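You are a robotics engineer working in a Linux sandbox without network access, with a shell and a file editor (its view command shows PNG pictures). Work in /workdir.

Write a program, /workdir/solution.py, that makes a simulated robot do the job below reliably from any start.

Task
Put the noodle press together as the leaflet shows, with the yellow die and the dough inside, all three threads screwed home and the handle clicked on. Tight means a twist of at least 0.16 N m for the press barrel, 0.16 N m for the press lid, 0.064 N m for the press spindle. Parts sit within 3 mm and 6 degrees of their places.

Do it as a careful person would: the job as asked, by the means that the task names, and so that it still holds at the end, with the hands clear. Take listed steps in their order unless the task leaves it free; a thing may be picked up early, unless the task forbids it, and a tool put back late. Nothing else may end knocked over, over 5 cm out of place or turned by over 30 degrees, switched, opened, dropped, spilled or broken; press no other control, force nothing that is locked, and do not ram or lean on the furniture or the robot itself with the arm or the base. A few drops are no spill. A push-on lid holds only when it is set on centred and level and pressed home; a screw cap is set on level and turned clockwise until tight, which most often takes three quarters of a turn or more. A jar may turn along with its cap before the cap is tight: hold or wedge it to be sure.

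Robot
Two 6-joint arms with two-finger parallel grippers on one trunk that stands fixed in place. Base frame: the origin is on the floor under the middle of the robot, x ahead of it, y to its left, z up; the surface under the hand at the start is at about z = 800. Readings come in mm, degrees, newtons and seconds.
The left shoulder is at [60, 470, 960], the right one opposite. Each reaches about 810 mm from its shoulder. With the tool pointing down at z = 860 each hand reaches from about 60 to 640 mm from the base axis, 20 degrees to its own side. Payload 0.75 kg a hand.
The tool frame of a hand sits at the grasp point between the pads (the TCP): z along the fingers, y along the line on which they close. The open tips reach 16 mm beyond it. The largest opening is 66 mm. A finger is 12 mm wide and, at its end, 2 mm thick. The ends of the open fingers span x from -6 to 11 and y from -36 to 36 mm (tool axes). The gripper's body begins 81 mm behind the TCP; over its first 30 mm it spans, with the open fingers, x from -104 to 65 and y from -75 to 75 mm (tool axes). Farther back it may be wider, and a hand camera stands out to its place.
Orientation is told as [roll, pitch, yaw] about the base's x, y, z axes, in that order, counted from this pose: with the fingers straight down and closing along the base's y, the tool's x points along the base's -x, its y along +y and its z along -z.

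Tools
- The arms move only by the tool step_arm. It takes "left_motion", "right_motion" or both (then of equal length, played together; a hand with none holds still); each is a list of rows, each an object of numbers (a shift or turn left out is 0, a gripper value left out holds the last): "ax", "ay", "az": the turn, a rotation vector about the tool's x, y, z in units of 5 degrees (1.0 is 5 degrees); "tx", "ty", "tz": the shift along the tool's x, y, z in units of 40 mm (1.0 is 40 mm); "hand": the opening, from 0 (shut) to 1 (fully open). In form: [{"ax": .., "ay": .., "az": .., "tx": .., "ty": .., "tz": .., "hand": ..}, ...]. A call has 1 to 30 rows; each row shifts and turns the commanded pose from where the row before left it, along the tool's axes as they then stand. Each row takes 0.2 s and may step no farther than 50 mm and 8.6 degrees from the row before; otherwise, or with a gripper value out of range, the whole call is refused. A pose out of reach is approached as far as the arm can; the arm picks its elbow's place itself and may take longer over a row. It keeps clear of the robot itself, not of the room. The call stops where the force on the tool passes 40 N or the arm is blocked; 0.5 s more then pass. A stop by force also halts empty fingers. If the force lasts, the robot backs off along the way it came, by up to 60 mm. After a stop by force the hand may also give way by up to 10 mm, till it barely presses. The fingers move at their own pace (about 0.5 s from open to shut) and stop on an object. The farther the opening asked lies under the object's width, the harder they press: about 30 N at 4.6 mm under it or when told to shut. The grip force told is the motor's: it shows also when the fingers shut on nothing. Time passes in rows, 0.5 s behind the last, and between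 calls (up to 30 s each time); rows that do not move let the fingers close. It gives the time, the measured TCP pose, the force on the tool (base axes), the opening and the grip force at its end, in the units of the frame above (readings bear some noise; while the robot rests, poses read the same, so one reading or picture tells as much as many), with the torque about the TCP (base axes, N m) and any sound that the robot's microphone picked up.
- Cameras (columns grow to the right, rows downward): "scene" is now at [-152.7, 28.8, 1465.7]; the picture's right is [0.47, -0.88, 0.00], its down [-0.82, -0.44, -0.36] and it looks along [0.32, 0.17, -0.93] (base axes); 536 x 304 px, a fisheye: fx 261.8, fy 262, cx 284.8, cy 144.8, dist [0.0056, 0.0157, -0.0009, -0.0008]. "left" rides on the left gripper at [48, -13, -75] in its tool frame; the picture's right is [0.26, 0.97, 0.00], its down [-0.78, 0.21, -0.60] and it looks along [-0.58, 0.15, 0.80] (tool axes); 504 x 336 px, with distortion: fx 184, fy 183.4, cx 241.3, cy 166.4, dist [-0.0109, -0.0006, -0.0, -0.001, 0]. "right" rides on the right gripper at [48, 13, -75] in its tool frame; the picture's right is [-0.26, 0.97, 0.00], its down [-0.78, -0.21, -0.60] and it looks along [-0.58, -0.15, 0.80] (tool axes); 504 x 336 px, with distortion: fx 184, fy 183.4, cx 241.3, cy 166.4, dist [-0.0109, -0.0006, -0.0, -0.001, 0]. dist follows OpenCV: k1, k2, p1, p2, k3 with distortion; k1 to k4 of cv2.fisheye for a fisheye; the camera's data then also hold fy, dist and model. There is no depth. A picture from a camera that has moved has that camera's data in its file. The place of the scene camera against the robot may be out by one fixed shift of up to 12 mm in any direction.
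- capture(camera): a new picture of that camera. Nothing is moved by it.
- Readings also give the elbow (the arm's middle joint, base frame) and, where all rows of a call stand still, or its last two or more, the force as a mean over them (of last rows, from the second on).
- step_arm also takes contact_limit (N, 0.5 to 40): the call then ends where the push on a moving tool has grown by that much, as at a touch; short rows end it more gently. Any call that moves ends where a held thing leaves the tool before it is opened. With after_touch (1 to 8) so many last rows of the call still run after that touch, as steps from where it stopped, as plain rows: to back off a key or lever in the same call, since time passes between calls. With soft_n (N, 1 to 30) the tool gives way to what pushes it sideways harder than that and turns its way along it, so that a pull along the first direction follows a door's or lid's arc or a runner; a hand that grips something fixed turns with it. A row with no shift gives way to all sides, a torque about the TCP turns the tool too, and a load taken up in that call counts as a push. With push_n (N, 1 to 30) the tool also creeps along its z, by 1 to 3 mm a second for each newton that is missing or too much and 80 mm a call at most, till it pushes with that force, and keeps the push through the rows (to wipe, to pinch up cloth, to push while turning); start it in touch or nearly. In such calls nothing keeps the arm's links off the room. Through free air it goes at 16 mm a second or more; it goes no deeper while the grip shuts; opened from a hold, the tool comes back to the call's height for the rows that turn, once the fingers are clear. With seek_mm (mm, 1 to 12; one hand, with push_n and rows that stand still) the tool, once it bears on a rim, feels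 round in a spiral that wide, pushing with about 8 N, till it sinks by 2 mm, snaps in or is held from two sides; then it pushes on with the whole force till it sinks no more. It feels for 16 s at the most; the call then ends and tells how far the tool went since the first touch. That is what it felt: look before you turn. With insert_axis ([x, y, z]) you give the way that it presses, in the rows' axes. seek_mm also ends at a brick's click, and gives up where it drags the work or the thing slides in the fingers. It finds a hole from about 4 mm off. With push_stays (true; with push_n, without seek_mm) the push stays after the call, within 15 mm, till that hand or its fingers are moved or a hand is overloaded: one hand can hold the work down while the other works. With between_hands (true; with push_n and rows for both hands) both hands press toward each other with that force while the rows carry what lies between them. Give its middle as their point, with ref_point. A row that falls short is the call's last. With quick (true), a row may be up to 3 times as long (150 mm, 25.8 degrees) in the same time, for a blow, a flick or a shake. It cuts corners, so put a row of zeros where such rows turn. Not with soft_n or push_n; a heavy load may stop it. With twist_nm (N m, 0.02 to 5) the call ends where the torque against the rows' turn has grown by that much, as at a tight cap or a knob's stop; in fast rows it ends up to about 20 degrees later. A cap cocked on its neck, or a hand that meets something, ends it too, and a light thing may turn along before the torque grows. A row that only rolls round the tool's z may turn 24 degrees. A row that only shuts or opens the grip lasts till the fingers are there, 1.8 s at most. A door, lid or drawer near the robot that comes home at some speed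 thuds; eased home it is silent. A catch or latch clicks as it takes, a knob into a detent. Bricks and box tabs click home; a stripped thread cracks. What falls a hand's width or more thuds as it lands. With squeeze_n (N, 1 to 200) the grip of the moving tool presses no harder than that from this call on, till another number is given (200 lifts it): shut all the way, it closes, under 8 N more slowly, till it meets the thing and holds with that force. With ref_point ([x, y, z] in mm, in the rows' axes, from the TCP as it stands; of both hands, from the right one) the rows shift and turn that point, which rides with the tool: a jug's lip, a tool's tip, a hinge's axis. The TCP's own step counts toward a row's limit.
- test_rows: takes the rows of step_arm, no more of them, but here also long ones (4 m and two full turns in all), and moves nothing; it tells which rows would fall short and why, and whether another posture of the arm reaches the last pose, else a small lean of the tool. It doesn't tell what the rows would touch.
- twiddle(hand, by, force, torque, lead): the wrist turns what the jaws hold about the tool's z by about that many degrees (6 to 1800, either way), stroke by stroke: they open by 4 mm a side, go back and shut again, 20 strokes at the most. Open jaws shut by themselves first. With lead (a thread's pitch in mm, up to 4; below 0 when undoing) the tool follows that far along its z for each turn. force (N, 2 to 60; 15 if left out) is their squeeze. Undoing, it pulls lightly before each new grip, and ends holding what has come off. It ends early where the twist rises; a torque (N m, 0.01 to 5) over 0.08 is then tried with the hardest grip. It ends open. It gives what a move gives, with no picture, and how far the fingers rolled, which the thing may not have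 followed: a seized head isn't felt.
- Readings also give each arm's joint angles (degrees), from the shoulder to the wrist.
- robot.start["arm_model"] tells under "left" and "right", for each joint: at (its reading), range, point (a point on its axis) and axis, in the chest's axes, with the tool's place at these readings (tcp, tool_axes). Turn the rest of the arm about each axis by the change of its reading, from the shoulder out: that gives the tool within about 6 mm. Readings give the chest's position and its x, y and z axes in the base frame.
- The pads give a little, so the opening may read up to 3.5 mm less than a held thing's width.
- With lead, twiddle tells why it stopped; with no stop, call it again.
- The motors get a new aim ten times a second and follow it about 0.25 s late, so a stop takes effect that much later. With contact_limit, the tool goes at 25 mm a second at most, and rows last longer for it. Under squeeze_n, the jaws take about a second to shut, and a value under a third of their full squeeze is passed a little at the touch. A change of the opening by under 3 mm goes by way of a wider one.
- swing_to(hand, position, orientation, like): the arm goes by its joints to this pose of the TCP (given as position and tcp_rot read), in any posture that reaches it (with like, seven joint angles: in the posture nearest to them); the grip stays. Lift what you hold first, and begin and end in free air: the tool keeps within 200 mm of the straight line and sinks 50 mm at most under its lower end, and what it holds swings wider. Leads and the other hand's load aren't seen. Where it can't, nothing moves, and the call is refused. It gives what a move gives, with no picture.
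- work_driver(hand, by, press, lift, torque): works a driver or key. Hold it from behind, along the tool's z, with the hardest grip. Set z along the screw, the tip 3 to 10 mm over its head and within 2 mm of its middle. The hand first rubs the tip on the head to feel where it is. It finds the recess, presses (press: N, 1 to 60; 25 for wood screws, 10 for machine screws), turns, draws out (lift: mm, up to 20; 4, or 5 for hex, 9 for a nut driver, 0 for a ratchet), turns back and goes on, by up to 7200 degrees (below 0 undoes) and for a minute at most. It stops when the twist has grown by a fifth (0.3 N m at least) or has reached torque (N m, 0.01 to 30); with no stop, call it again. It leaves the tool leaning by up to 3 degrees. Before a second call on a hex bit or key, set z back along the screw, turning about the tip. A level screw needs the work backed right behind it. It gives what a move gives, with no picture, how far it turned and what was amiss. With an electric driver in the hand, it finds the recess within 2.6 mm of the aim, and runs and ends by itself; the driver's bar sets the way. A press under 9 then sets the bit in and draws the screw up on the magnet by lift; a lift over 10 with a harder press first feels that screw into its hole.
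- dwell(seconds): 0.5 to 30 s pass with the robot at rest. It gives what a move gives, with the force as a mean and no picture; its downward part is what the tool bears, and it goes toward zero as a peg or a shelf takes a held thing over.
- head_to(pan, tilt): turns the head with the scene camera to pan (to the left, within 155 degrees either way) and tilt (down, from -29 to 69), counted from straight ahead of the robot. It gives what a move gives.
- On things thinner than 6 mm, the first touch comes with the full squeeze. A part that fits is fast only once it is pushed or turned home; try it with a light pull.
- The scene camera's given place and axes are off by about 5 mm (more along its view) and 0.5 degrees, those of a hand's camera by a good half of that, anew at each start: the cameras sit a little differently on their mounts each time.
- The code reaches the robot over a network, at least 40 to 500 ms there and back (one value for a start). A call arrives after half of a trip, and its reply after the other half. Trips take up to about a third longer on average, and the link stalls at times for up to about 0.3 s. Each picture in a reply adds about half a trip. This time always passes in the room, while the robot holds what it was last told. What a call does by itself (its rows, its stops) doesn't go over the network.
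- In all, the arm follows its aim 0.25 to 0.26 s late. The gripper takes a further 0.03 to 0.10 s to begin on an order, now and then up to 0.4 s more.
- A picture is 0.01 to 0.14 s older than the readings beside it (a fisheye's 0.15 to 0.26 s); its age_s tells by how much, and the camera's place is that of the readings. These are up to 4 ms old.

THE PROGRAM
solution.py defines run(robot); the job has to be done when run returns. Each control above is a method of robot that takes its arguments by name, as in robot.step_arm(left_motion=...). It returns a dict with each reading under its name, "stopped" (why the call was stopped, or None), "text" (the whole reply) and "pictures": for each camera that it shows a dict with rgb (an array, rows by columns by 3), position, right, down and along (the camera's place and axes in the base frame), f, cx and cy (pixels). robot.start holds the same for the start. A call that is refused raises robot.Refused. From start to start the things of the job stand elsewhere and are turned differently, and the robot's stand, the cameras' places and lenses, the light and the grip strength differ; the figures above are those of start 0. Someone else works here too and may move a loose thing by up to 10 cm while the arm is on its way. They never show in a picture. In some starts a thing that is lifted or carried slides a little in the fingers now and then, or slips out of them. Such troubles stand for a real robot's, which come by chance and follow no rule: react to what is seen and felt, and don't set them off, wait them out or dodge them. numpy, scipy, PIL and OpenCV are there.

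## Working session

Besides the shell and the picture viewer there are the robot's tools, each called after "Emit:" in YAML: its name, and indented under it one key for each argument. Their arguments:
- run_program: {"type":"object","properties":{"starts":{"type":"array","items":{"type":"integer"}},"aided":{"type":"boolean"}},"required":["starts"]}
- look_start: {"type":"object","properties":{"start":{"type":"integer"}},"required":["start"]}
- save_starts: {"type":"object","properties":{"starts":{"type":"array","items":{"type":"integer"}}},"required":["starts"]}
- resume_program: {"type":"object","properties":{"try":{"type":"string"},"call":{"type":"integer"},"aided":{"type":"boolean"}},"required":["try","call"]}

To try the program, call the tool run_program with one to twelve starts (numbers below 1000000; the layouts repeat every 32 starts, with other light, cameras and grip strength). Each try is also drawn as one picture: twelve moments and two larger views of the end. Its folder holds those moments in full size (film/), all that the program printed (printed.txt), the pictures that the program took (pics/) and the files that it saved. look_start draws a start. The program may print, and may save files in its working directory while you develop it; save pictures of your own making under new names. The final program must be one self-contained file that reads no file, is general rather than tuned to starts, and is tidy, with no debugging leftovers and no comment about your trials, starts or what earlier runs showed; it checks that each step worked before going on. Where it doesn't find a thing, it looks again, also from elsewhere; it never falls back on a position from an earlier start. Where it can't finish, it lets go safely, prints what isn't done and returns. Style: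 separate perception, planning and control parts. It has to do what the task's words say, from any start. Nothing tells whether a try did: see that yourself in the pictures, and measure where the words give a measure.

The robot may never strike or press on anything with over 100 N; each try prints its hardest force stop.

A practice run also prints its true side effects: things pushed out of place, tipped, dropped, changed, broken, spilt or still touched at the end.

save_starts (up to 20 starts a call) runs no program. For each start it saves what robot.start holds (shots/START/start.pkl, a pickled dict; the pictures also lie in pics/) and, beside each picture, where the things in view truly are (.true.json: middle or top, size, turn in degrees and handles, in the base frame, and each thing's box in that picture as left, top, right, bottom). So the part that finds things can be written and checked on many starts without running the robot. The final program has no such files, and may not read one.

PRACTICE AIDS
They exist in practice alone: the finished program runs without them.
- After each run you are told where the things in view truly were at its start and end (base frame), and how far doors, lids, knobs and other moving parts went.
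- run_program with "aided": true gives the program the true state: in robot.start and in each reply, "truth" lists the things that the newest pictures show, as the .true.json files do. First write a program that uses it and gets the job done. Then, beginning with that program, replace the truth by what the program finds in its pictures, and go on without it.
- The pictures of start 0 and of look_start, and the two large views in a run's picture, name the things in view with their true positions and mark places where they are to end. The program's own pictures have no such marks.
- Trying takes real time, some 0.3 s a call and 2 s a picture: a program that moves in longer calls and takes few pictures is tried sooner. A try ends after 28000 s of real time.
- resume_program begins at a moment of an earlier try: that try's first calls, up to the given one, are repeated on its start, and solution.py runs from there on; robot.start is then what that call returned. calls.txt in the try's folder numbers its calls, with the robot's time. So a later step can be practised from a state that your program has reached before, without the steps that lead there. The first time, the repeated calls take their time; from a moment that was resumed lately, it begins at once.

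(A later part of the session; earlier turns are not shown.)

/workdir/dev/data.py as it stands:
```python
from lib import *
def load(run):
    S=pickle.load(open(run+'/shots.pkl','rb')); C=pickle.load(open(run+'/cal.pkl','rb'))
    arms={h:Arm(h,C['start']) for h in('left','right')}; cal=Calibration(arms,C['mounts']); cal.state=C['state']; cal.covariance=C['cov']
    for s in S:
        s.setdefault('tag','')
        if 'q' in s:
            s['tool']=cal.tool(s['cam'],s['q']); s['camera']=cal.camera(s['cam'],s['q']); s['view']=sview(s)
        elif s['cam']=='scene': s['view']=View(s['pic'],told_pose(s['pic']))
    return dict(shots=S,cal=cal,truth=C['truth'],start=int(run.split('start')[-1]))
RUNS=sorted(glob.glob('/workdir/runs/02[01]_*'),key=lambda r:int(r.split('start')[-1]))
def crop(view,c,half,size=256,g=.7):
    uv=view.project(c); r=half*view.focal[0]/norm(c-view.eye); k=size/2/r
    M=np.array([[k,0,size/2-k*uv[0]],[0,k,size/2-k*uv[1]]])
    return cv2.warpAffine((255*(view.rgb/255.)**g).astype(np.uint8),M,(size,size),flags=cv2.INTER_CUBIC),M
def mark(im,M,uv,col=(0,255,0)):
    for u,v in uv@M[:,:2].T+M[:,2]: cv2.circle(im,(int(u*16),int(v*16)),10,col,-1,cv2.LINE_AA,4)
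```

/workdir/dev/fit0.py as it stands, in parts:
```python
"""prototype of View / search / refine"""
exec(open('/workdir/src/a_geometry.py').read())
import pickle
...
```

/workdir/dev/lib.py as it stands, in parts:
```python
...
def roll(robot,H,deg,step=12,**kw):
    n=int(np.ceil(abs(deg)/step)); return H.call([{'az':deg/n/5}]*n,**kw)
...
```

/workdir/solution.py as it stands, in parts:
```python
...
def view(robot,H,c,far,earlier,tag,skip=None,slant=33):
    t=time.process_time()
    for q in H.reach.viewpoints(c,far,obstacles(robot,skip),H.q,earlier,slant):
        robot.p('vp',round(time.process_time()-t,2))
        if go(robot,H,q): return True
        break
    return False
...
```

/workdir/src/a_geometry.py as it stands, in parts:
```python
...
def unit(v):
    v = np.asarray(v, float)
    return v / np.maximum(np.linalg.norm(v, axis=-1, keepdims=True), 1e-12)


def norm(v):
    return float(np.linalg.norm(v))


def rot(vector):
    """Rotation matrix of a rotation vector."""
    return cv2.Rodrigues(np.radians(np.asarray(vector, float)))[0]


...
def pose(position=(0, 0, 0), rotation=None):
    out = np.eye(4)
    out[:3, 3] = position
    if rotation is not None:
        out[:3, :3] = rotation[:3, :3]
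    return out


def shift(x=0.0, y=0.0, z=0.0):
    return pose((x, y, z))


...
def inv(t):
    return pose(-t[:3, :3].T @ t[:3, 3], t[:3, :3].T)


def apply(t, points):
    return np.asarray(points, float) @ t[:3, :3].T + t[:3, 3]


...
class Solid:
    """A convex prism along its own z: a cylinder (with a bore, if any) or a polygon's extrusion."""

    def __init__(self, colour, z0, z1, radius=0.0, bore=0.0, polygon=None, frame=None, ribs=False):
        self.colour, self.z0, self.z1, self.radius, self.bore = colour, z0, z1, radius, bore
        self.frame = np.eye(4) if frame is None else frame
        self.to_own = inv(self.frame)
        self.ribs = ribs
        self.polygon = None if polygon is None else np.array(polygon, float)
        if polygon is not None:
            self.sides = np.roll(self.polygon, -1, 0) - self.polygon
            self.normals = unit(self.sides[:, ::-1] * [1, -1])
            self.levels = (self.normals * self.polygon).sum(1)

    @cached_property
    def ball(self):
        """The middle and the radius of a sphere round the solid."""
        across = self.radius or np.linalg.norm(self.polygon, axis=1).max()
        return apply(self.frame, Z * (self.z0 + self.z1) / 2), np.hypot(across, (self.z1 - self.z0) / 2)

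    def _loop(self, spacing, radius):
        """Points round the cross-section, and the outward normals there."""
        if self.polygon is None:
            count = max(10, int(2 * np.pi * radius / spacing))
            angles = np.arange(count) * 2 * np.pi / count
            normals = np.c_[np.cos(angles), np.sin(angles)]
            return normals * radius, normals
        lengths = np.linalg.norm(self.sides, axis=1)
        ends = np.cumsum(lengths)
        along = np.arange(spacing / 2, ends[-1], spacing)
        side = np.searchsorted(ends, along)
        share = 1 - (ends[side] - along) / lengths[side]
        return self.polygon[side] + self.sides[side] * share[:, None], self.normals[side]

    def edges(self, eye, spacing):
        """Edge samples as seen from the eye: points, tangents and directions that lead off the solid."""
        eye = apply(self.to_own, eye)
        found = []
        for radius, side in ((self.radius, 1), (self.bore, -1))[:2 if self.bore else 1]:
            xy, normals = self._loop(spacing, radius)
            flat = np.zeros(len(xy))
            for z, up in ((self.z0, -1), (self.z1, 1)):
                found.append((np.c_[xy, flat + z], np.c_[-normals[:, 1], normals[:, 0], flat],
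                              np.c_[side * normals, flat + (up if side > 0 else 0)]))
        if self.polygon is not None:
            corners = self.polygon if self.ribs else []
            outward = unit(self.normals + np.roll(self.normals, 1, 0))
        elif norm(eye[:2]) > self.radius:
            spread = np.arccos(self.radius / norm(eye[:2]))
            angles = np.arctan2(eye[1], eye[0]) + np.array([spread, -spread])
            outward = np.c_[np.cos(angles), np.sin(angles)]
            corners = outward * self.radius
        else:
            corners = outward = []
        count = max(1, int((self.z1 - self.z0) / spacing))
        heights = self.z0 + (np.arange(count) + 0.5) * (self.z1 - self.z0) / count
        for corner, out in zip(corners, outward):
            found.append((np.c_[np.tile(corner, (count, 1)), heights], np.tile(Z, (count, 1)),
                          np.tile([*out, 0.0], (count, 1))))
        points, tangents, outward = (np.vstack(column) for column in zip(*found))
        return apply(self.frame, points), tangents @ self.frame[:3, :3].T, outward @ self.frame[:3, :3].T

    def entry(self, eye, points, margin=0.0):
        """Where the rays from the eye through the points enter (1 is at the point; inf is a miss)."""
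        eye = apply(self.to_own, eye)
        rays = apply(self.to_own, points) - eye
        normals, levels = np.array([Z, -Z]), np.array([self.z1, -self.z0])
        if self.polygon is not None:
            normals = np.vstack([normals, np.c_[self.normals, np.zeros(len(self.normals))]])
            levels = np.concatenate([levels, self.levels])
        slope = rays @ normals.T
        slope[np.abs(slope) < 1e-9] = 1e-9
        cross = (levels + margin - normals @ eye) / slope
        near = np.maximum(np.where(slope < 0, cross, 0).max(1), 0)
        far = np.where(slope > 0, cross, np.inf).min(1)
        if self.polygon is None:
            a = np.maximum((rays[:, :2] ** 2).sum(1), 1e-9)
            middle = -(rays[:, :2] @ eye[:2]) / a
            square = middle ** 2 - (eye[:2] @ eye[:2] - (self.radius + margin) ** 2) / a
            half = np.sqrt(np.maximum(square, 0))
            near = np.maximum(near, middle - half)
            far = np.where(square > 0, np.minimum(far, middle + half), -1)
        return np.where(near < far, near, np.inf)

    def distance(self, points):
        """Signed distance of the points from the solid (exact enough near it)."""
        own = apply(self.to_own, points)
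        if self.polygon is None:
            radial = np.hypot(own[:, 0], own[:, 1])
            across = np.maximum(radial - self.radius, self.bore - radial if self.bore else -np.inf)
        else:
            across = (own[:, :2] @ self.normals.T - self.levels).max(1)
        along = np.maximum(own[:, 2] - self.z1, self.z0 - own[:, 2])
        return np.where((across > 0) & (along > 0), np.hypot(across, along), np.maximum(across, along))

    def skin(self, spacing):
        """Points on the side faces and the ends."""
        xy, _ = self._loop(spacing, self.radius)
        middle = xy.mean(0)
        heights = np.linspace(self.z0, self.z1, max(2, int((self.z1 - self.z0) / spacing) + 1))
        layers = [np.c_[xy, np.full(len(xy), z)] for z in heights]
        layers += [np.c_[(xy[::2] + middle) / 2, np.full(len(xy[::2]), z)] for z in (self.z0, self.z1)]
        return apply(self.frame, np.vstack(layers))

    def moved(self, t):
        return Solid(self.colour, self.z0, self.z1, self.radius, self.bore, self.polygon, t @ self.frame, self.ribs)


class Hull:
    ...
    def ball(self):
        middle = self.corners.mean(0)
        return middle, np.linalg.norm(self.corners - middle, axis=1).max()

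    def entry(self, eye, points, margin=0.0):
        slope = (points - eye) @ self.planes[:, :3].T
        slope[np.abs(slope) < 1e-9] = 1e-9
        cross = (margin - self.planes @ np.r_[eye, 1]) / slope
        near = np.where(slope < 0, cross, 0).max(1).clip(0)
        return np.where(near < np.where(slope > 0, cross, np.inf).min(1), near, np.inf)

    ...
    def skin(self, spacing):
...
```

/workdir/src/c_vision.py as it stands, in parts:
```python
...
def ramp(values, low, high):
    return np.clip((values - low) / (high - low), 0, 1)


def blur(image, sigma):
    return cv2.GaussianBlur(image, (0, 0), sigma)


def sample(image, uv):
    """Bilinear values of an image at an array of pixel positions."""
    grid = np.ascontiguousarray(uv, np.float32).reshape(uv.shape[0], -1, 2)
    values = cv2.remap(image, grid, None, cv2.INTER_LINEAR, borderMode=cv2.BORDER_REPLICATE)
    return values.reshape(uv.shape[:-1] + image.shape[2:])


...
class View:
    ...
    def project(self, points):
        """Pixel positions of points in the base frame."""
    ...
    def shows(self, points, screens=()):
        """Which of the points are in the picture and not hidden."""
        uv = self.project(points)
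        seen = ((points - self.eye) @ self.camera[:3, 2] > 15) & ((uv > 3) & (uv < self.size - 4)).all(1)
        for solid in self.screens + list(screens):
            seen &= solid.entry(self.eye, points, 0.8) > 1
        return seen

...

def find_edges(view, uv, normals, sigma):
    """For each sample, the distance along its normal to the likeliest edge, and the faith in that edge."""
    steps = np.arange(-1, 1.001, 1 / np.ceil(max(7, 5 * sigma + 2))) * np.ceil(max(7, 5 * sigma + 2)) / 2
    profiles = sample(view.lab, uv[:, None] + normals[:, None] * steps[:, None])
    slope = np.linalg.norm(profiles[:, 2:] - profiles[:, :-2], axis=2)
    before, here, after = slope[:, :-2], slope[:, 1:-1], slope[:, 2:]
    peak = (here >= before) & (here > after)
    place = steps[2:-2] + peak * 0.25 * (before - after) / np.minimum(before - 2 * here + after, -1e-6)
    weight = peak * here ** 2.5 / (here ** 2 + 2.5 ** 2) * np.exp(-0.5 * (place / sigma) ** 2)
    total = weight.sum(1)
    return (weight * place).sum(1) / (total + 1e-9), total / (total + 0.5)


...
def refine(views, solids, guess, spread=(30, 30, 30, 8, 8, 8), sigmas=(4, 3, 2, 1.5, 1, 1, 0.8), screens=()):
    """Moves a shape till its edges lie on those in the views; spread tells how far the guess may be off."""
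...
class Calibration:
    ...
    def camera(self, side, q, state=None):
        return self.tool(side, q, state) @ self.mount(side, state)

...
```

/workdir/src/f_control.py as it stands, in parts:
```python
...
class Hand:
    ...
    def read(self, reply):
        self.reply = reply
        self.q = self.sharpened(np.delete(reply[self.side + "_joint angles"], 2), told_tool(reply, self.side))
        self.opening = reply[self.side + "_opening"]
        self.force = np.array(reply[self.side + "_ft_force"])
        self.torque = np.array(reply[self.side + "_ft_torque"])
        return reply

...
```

View /workdir/dev/m.png

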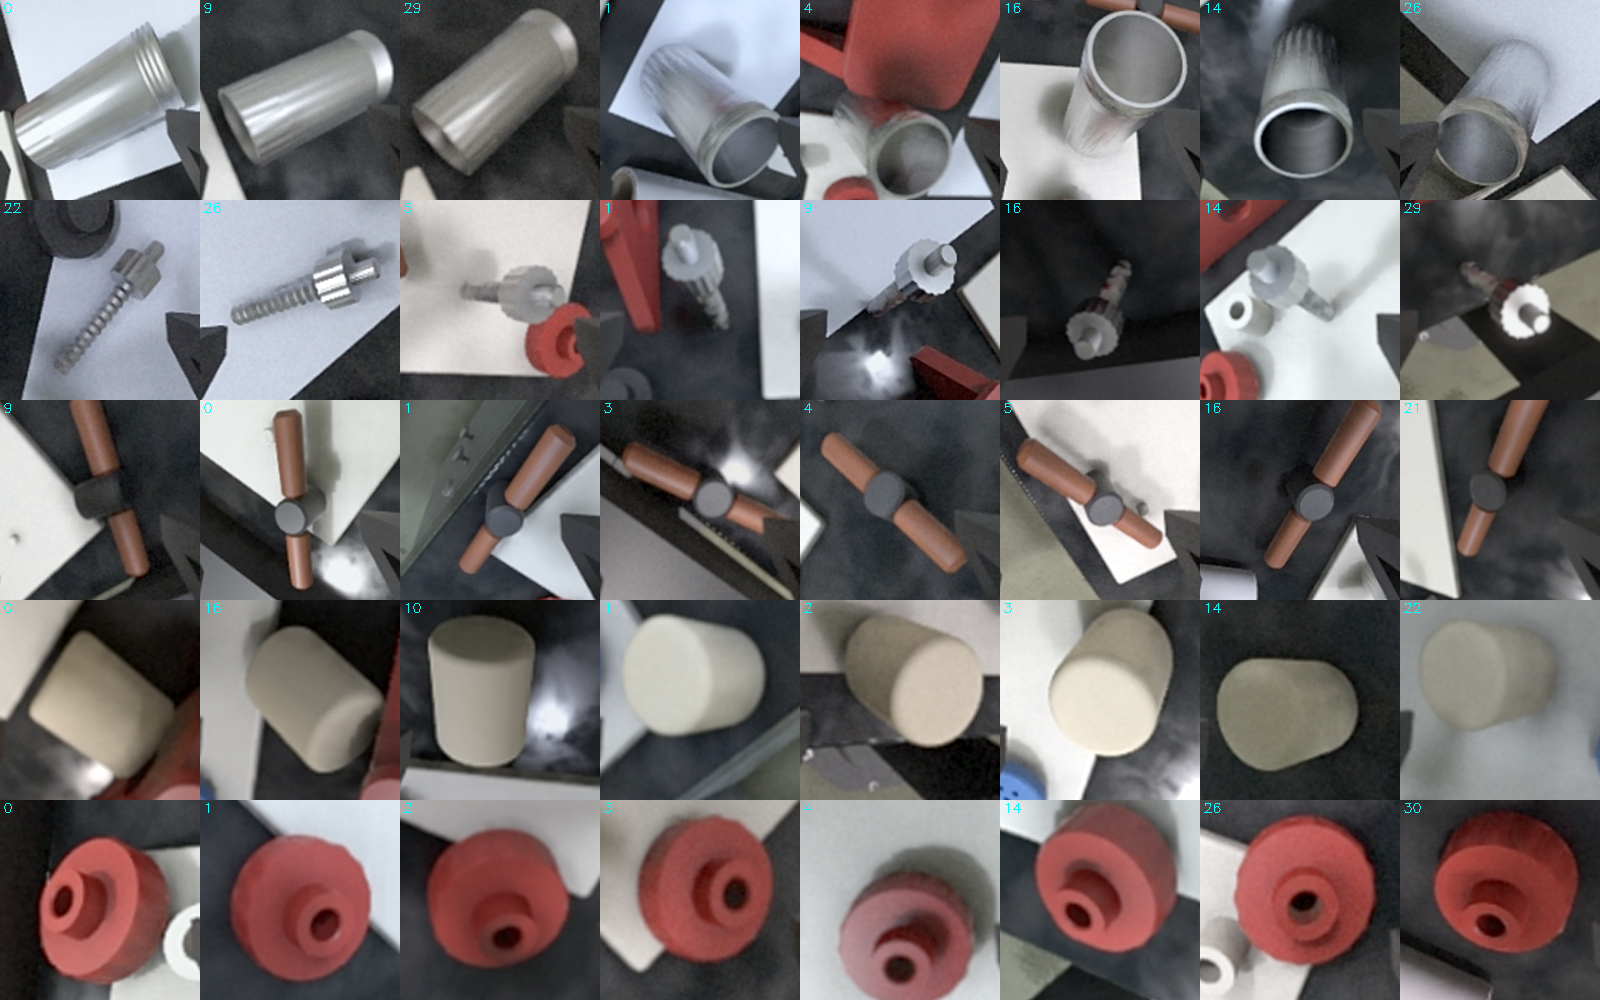

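```bash
cd /workdir/dev; cat > col0.py <<'E'
from data import *
import collections
R=collections.defaultdict(list)
for r in RUNS:
    d=load(r); T=d['truth']; row=[]
    for s in d['shots']:
        if not(s['tag'].startswith('near') or s['tag']=='head'): continue
        v=s['view']; L=np.log(blur(v.rgb.astype(np.float32),1)+2); ch=np.stack([L[...,0]-L[...,1],(L[...,0]+L[...,1])/2-L[...,2]],-1)
        ref=np.median(ch.reshape(-1,2),0); lum=L.mean(2); 
        br=lum>np.percentile(lum,90); refb=np.median(ch[br],0)
        row.append(np.r_[ref,refb,np.exp(np.median(lum)),np.exp(np.percentile(lum,97))])
        names=[s['tag'][5:]] if s['tag']!='head' else ['die','dough','piston','barrel','lid']
        for n in names:
            c=np.array(T[n]['centre'])+(Z*22 if n=='spindle' and T[n]['tilt']<10 else 0)
            if n=='handle': c=c+rot(Z*T[n]['yaw'])@[33,0,5]
            P=c+np.random.default_rng(0).normal(size=(40,3))*3; uv=v.project(P)
            R[n,s['tag'][:4]].append(np.r_[np.median(sample(ch,uv),0)-ref,np.exp(np.median(sample(lum,uv))-np.percentile(lum,97)),np.exp(np.median(sample(lum,uv))-np.median(lum))])
    row=np.array(row); print(d['start'],'head',row[0],'near',row[3:9].mean(0),'sd',row[3:9].std(0))
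for k,v in sorted(R.items()):
    v=np.array(v); print(k,*[np.percentile(v[:,i],[2,10,50,90,98]) for i in range(4)])
E
python3 col0.py
```

```text
0 head [ -0.     0.04   0.01   0.05  60.94 184.34] near [  0.05   0.11   0.03   0.04  41.6  194.2 ] sd [0.01 0.01 0.02 0.07 5.75 7.41]
1 head [ -0.02  -0.06  -0.    -0.02  67.19 196.52] near [ -0.06  -0.07  -0.04  -0.05  43.73 221.02] sd [ 0.01  0.01  0.    0.01  9.16 19.07]
2 head [  0.02  -0.     0.03   0.01  61.19 178.68] near [  0.04   0.05   0.03   0.03  37.32 173.04] sd [ 0.    0.01  0.02  0.09  1.85 23.7 ]
3 head [  0.03   0.04   0.03   0.03  80.72 240.78] near [ -0.     0.02   0.     0.01  51.78 229.67] sd [ 0.    0.01  0.    0.01  9.77 12.2 ]
4 head [ -0.01  -0.03  -0.    -0.    58.34 170.21] near [ -0.02   0.02  -0.03  -0.04  37.11 186.22] sd [ 0.01  0.02  0.03  0.07  4.23 19.38]
5 head [ -0.    -0.03   0.01   0.01  60.31 170.61] near [  0.02   0.03   0.01  -0.02  49.17 207.2 ] sd [ 0.01  0.02  0.02  0.06  8.43 20.85]
9 head [  0.03   0.04   0.04   0.05  71.47 205.28] near [ -0.03  -0.02  -0.02  -0.03  31.37 161.72] sd [ 0.    0.01  0.02  0.04  5.61 16.59]
10 head [  0.05   0.06   0.05   0.07  65.8  193.2 ] near [ -0.01  -0.02  -0.01  -0.02  32.51 181.72] sd [ 0.    0.    0.    0.    3.1  22.02]
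14 head [ -0.02   0.01  -0.     0.03  70.8  198.41] near [ -0.04   0.01  -0.04  -0.04  50.39 209.89] sd [ 0.01  0.01  0.02  0.06  9.75 19.49]
16 head [  0.04   0.05   0.04   0.06  52.66 158.36] near [  0.01   0.03   0.    -0.    39.11 171.88] sd [0.   0.   0.02 0.05 8.06 7.46]
21 head [  0.     0.01   0.01   0.03  55.63 166.48] near [  0.     0.01   0.01   0.02  31.95 164.72] sd [0.   0.01 0.   0.   5.65 6.2 ]
22 head [ -0.08  -0.1   -0.05  -0.06  53.52 165.13] near [ -0.05  -0.05  -0.07  -0.13  41.55 203.68] sd [ 0.01  0.02  0.02  0.06 10.72 21.57]
26 head [ -0.02  -0.01  -0.     0.01  62.65 182.13] near [ -0.01   0.02  -0.02  -0.05  42.04 206.4 ] sd [ 0.01  0.02  0.02  0.07 10.02 20.54]
28 head [  0.02  -0.     0.02   0.01  66.52 191.29] near [  0.01   0.03  -0.    -0.01  38.42 166.4 ] sd [ 0.    0.01  0.02  0.06  9.   25.83]
29 head [  0.05   0.07   0.05   0.07  57.06 172.54] near [  0.04   0.1    0.03   0.04  46.36 172.4 ] sd [ 0.    0.01  0.02  0.06  4.22 16.62]
30 head [ -0.03  -0.03  -0.01   0.    58.9  165.78] near [  0.03   0.06   0.02   0.04  44.78 204.76] sd [ 0.    0.01  0.02  0.06 12.43 22.84]
('barrel', 'head') [-0.01 -0.01  0.01  0.07  0.13] [-0.06 -0.04  0.01  0.05  0.09] [0.33 0.4  0.53 0.74 0.83] [0.88 1.07 1.48 2.   2.28]
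('barrel', 'near') [-0.04 -0.01  0.    0.03  0.34] [-0.09 -0.04  0.02  0.06  0.24] [0.23 0.34 0.51 0.99 1.1 ] [1.06 1.81 2.66 5.34 7.54]
('die', 'head') [0.11 0.18 0.24 0.26 0.64] [0.32 0.63 1.36 1.72 1.8 ] [0.2  0.29 0.49 0.57 0.66] [0.59 0.82 1.33 1.62 1.8 ]
('die', 'near') [0.16 0.18 0.22 0.24 0.26] [0.51 0.66 1.31 1.72 1.75] [0.34 0.4  0.53 0.73 0.82] [1.4  1.81 2.76 3.31 4.01]
('dough', 'head') [0.05 0.05 0.07 0.09 0.85] [0.11 0.12 0.17 0.21 0.54] [0.35 0.48 0.66 0.87 0.92] [0.91 1.25 1.8  2.36 2.6 ]
('dough', 'near') [0.03 0.04 0.05 0.07 0.07] [0.07 0.1  0.13 0.17 0.23] [0.49 0.56 0.8  0.96 1.08] [2.11 2.38 3.43 4.68 5.88]
('handle', 'near') [0.02 0.31 0.45 0.52 0.53] [-0.02  0.23  0.4   0.51  0.56] [0.1  0.24 0.34 0.44 0.51] [0.54 1.13 1.88 2.53 2.8 ]
('lid', 'head') [0.19 0.63 1.18 1.33 1.41] [0.11 0.25 0.68 0.78 0.83] [0.22 0.23 0.3  0.5  0.55] [0.58 0.62 0.83 1.34 1.55]
('lid', 'near') [0.58 0.82 1.21 1.47 1.56] [0.24 0.4  0.71 0.87 0.99] [0.04 0.09 0.19 0.3  0.4 ] [0.27 0.52 1.02 1.66 2.23]
('piston', 'head') [-0.07 -0.04 -0.01  0.02  0.07] [-0.16 -0.14 -0.08  0.    0.03] [0.14 0.15 0.2  0.46 0.56] [0.36 0.4  0.55 1.34 1.64]
('piston', 'near') [-0.05 -0.04 -0.02 -0.   -0.  ] [-0.13 -0.12 -0.08 -0.05 -0.03] [0.14 0.16 0.26 0.49 0.94] [0.64 0.76 1.36 2.02 3.86]
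('spindle', 'near') [-0.04 -0.03 -0.02 -0.    0.07] [-0.13 -0.1  -0.06 -0.01  0.02] [0.2  0.3  0.54 0.88 1.07] [0.92 1.77 2.76 4.76 5.05]
```

```bash
cd /workdir; python3 - <<'E'
p='src/a_geometry.py'; s=open(p).read()
s=s.replace('''    """A convex prism along its own z: a cylinder (with a bore, if any) or a polygon's extrusion."""

    def __init__(self, colour, z0, z1, radius=0.0, bore=0.0, polygon=None, frame=None, ribs=False):
        self.colour, self.z0, self.z1, self.radius, self.bore = colour, z0, z1, radius, bore
''','''    """A convex prism along its own z: a cylinder (with a bore and rounded rims, if any) or an extruded polygon."""

    def __init__(self, colour, z0, z1, radius=0.0, bore=0.0, polygon=None, frame=None, ribs=False, fillet=0.0):
        self.colour, self.z0, self.z1, self.radius, self.bore, self.fillet = colour, z0, z1, radius, bore, fillet
''')
old=s[s.index("    def edges(self, eye, spacing):"):s.index("    def entry(self, eye, points, margin=0.0):\n        \"\"\"Where")]
new='''    def edges(self, eye, spacing):
        """Edge samples as seen from the eye: points, tangents, ways off the solid, and shifts due to rounding."""
        eye = apply(self.to_own, eye)
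        found = []
        for radius, side in ((self.radius, 1), (self.bore, -1))[:2 if self.bore else 1]:
            xy, normals = self._loop(spacing, radius)
            flat = np.zeros(len(xy))
            tangents = np.column_stack([-normals[:, 1], normals[:, 0], flat])
            for z, up in ((self.z0, -1), (self.z1, 1)):
                points = np.column_stack([xy, flat + z])
                outward = np.column_stack([side * normals, flat + (up if side > 0 else 0)])
                rounding = np.zeros_like(points)
                if self.fillet and side > 0:
                    across = unit(np.cross(tangents, points - eye))
                    share = (across * outward).sum(1, keepdims=True)
                    rounding = self.fillet * (np.where(np.abs(share) > 1, across * np.sign(share), unit(outward)) - outward)
                found.append((points, tangents, outward, rounding))
        if self.polygon is not None:
            corners = self.polygon if self.ribs else []
            outward = unit(self.normals + np.roll(self.normals, 1, 0))
        elif norm(eye[:2]) > self.radius:
            spread = np.arccos(self.radius / norm(eye[:2]))
            angles = np.arctan2(eye[1], eye[0]) + np.array([spread, -spread])
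            outward = np.column_stack([np.cos(angles), np.sin(angles)])
            corners = outward * self.radius
        else:
            corners = outward = []
        length = self.z1 - self.z0 - 2 * self.fillet
        count = max(1, int(length / spacing))
        ladder = np.outer(self.z0 + self.fillet + (np.arange(count) + 0.5) * length / count, Z)
        for corner, out in zip(corners, outward):
            found.append((ladder + [*corner, 0], 0 * ladder + Z, 0 * ladder + [*out, 0], 0 * ladder))
        points, *directions = (np.concatenate(column) for column in zip(*found))
        return apply(self.frame, points), *(direction @ self.frame[:3, :3].T for direction in directions)

'''
s=s.replace(old,new)
s=s.replace("self.polygon, t @ self.frame, self.ribs)","self.polygon, t @ self.frame, self.ribs,\n                     self.fillet)")
s=s.replace("""            normals = np.c_[np.cos(angles), np.sin(angles)]
            return""","""            normals = np.column_stack([np.cos(angles), np.sin(angles)])
            return""")
open(p,'w').write(s)

p='src/c_vision.py'; s=open(p).read()
old=s[s.index("    @cached_property\n    def lab(self):"):s.index("def find_edges")]
new='''    @cached_property
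    def lab(self):
        return blur(cv2.cvtColor(self.rgb.astype(np.float32) / 255, cv2.COLOR_RGB2Lab), 0.7)

    @cached_property
    def colours(self):
        """For each colour of the models, how well each pixel matches it. Most of a picture is grey."""
        red, green, blue = np.moveaxis(np.log(blur(self.rgb.astype(np.float32), 0.8) + 2), 2, 0)
        redness, warmth, light = red - green, (red + green) / 2 - blue, np.exp((red + green + blue) / 3)
        redness, warmth, light = redness - np.median(redness), warmth - np.median(warmth), light / np.percentile(light, 97)
        grey = ramp(np.hypot(redness, 0.8 * (warmth + 0.04)), 0.25, 0.1)
        return {"yellow": ramp(warmth - 1.8 * np.abs(redness), 0.02, 0.25) * ramp(warmth, 0.25, 0.45) * ramp(redness, 0, 0.08),
                "red": ramp(redness, 0.25, 0.55) * ramp(warmth / np.maximum(redness, 0.1), 1.1, 0.8),
                "brown": ramp(redness, 0.12, 0.25) * ramp(redness, 0.9, 0.65) * ramp(warmth / np.maximum(redness, 0.1), 0.4, 0.65)
                * ramp(warmth / np.maximum(redness, 0.1), 2.0, 1.4),
                "beige": ramp(warmth + redness, 0.07, 0.15) * ramp(warmth + redness, 0.6, 0.4) * ramp(light, 0.2, 0.35),
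                "black": grey * (0.3 + 0.7 * ramp(light, 0.55, 0.3)) * ramp(warmth, 0.12, 0.02),
                "steel": (0.4 + 0.6 * grey) * (0.4 + 0.6 * ramp(light, 0.95, 0.75)) * (0.5 + 0.5 * ramp(light, 0.12, 0.25))}

    @cached_property
    def grain(self):
        return edge_directions(self.lab, 2.0)

    def covered(self, solids):
        """A mask of the pixels that those convex solids cover."""
        mask = np.zeros(self.rgb.shape[:2], np.float32)
        for solid in solids:
            points = solid.skin(12)
            points = points[(points - self.eye) @ self.camera[:3, 2] > 3]
            if len(points) > 2:
                cv2.fillConvexPoly(mask, cv2.convexHull(self.project(points).round().astype(np.int32)), 1.0)
        return mask


def edge_directions(lab, faint):
    """Per pixel the cosine and sine of twice the edge normal's angle, scaled down where the edge is faint."""
    dx, dy = (cv2.Scharr(lab, cv2.CV_32F, *order) / 16 for order in ((1, 0), (0, 1)))
    xx, yy, xy = (blur((a * b).sum(2), 0.7) for a, b in ((dx, dx), (dy, dy), (dx, dy)))
    return np.stack([xx - yy, 2 * xy], -1) / (xx + yy + faint ** 2)[..., None]


def doubled(normals):
    return np.column_stack([normals[:, 0] ** 2 - normals[:, 1] ** 2, 2 * normals[:, 0] * normals[:, 1]])


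@dataclass
class Outline:
    """Visible edge samples of a shape in a view."""
    points: np.ndarray      # in the shape's own frame
    uv: np.ndarray
    normals: np.ndarray     # in the picture, leading off the solid
    inside: np.ndarray      # index of the solid seen on the inner side
    outside: np.ndarray     # and on the outer side; -1 is the background
    share: float            # how much of the outline is in sight

    def __len__(self):
        return len(self.uv)

    @property
    def weights(self):
        """Edges against the background count most, edges within the shape may well not show."""
        return np.where(self.outside < 0, 1.0, 0.4)


def outline(view, solids, where, screens=(), pixels=3.0, whole=False):
    """The shape's edges; with whole, also those that are hidden by other things or out of the picture."""
    eye = apply(inv(where), view.eye)
    spacing = pixels * max(norm(eye - solids[0].ball[0]), 70) / view.focal[0]
    edges = [np.concatenate(column) for column in zip(*(solid.edges(eye, spacing) for solid in solids))]
    facing = np.min([solid.entry(eye, edges[0], -0.15) for solid in solids], 0) > 0.999
    seen = facing if whole else facing & view.shows(apply(where, edges[0]), screens)
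    points, tangents, outward, rounding = (column[seen] for column in edges)
    across = unit(np.cross(tangents, points - eye))
    across *= np.where((across * outward).sum(1) < 0, -1, 1)[:, None]
    across *= 0.7 * np.linalg.norm(points - eye, axis=1)[:, None] / view.focal[0]
    entries = np.array([solid.entry(eye, np.vstack([points - across, points + across])) for solid in solids])
    hit = np.where(np.isfinite(entries.min(0)), entries.argmin(0), -1)
    points = points + rounding
    uv, along, off = view.project(apply(where, np.array([points, points + 0.1 * tangents, points + across])))
    normals = unit((along - uv)[:, ::-1] * [1, -1])
    normals *= np.where(((off - uv) * normals).sum(1) < 0, -1, 1)[:, None]
    return Outline(points, uv, normals, hit[:len(points)], hit[len(points):], seen.sum() / max(facing.sum(), 1))


'''
s=s.replace(old,new)
open(p,'w').write(s)
E
cd dev; cat > fitshape.py <<'E'
from data import *
D=[load(r) for r in RUNS]
M={'die':(lambda p:[Solid('y',0,p[0],p[1]),Solid('y',p[0],16,22,fillet=p[2])],[6,15,.8]),
'dough':(lambda p:[Solid('b',0,p[1],20.5,fillet=p[0])],[2.5,50]),
'piston':(lambda p:[Solid('k',0,p[0],22,fillet=p[3]),Solid('k',p[0],p[2],p[1],fillet=p[3])],[12,11,24,.5]),
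'lid':(lambda p:[Solid('r',0,p[0],29.6,fillet=p[4]),Solid('r',p[0],p[2],p[1],bore=p[3],fillet=p[4])],[17,12.5,31,6,.3]),
'spindle':(lambda p:[Solid('s',0,p[0],p[1]),Solid('s',p[0],p[2],p[4]),Solid('s',p[2],92,p[3])],[60,5.7,78,4.7,12.6]),
'barrel':(lambda p:[Solid('s',0,p[0],p[3],bore=p[1]),Solid('s',p[0],100,p[2],bore=p[1])],[88,23,25.5,25.5]),
'handle':(lambda p:[Solid('k',0,p[2],12,fillet=p[4]),Solid('b',-56.5,56.5,p[0],frame=shift(z=p[1])@SIDEWAYS,fillet=p[3])],[7.5,22,32,2,.5])}
H={'die':16,'dough':50,'piston':24,'lid':31,'spindle':92,'barrel':100,'handle':32}
def cost(S,obs,move):
    tot=[]
    for o in obs:
        f=refine([o[0]],S,o[1],spread=(6,6,6,.5,.5,1),sigmas=(1.2,.8) if move else (.8,))
        if move: o[1]=pose(f.pose[:3,3],o[1])
        l=outline(o[0],S,f.pose,pixels=1.5); g=sum(np.linalg.norm(sample(o[0].lab,l.uv+l.normals*.6)-sample(o[0].lab,l.uv-l.normals*.6),axis=1) for _ in(0,))
        e,fa=find_edges(o[0],l.uv,l.normals,1.0); tot.append(np.average(fa*np.exp(-.5*(e/.5)**2),weights=l.weights))
    return np.mean(tot)
for n in sys.argv[1:]:
    mk,p=M[n]; p=np.array(p,float); obs=[]
    for d in D:
        t=d['truth'][n]
        if t['tilt']>1: continue
        for s in d['shots']:
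            if s['tag']=='near '+n:
                P=pose(np.array(t['centre'])-Z*H[n]/2,rot(Z*t['yaw'])); f=refine([s['view']],mk(p),P,spread=(6,6,6,.5,.5,1))
                if f.share>.8 and f.score>.45: obs.append([s['view'],pose(f.pose[:3,3],P),P])
    obs=obs[:20]; best=cost(mk(p),obs,True); print(n,len(obs),best)
    for st in(1,.5):
        for i in range(len(p)):
            for sg in(1,-1):
                while True:
                    q=p.copy(); q[i]+=sg*st
                    if q[i]<0: break
                    c=cost(mk(q),obs,False)
                    if c<=best+5e-4: break
                    best,p=c,q
        best=cost(mk(p),obs,True)
    E=np.array([o[1][:3,3]-o[2][:3,3] for o in obs]); al=np.array([e@unit(o[2][:3,3]-o[0].eye) for e,o in zip(E,obs)])
    print(n,p,best,'err',E.mean(0),E.std(0),'along',al.mean(),flush=True)
E
(OMP_NUM_THREADS=1 python3 fitshape.py die dough piston lid & OMP_NUM_THREADS=1 python3 fitshape.py spindle barrel handle; wait)
```

```text
die 17 0.6875257611367925
die [ 7.  15.   0.3] 0.7079837813730824 err [ 2.54 -2.11 -1.97] [5.64 3.89 2.33] along 3.035481967640392
spindle 20 0.49807320612504924
spindle [63.   5.7 78.5  4.7 13.1] 0.5597264968668543 err [ 2.43 -0.81 -3.64] [5.3  4.15 3.29] along 5.284306771390446
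dough 20 0.6190377102823835
dough [ 3. 48.] 0.643367526590466 err [ 4.17 -1.68  0.49] [5.55 3.71 1.61] along -1.508077113672148
barrel 20 0.5422262661619341
barrel [88.5 22.5 25.5 25.5] 0.5492520405247296 err [ 1.99 -1.94  0.15] [4.61 4.5  3.14] along 0.023562324757216306
piston 20 0.5429586980985915
piston [10.  11.  21.5  0.5] 0.5821441610941459 err [ 2.7  -1.26  3.66] [4.53 3.83 1.81] along -4.063335730252357
lid 14 0.596570984421515
lid [17.5 13.  32.   6.5  0.3] 0.6119696500087904 err [ 3.   -0.79 -2.1 ] [4.12 4.2  1.44] along 2.222476139813306
handle 20 0.4157123346276307
handle [ 8.  24.  31.   3.5  0.5] 0.5942791783461383 err [ 2.25 -1.64 -0.82] [4.83 3.15 4.92] along 0.6194674594057762
```

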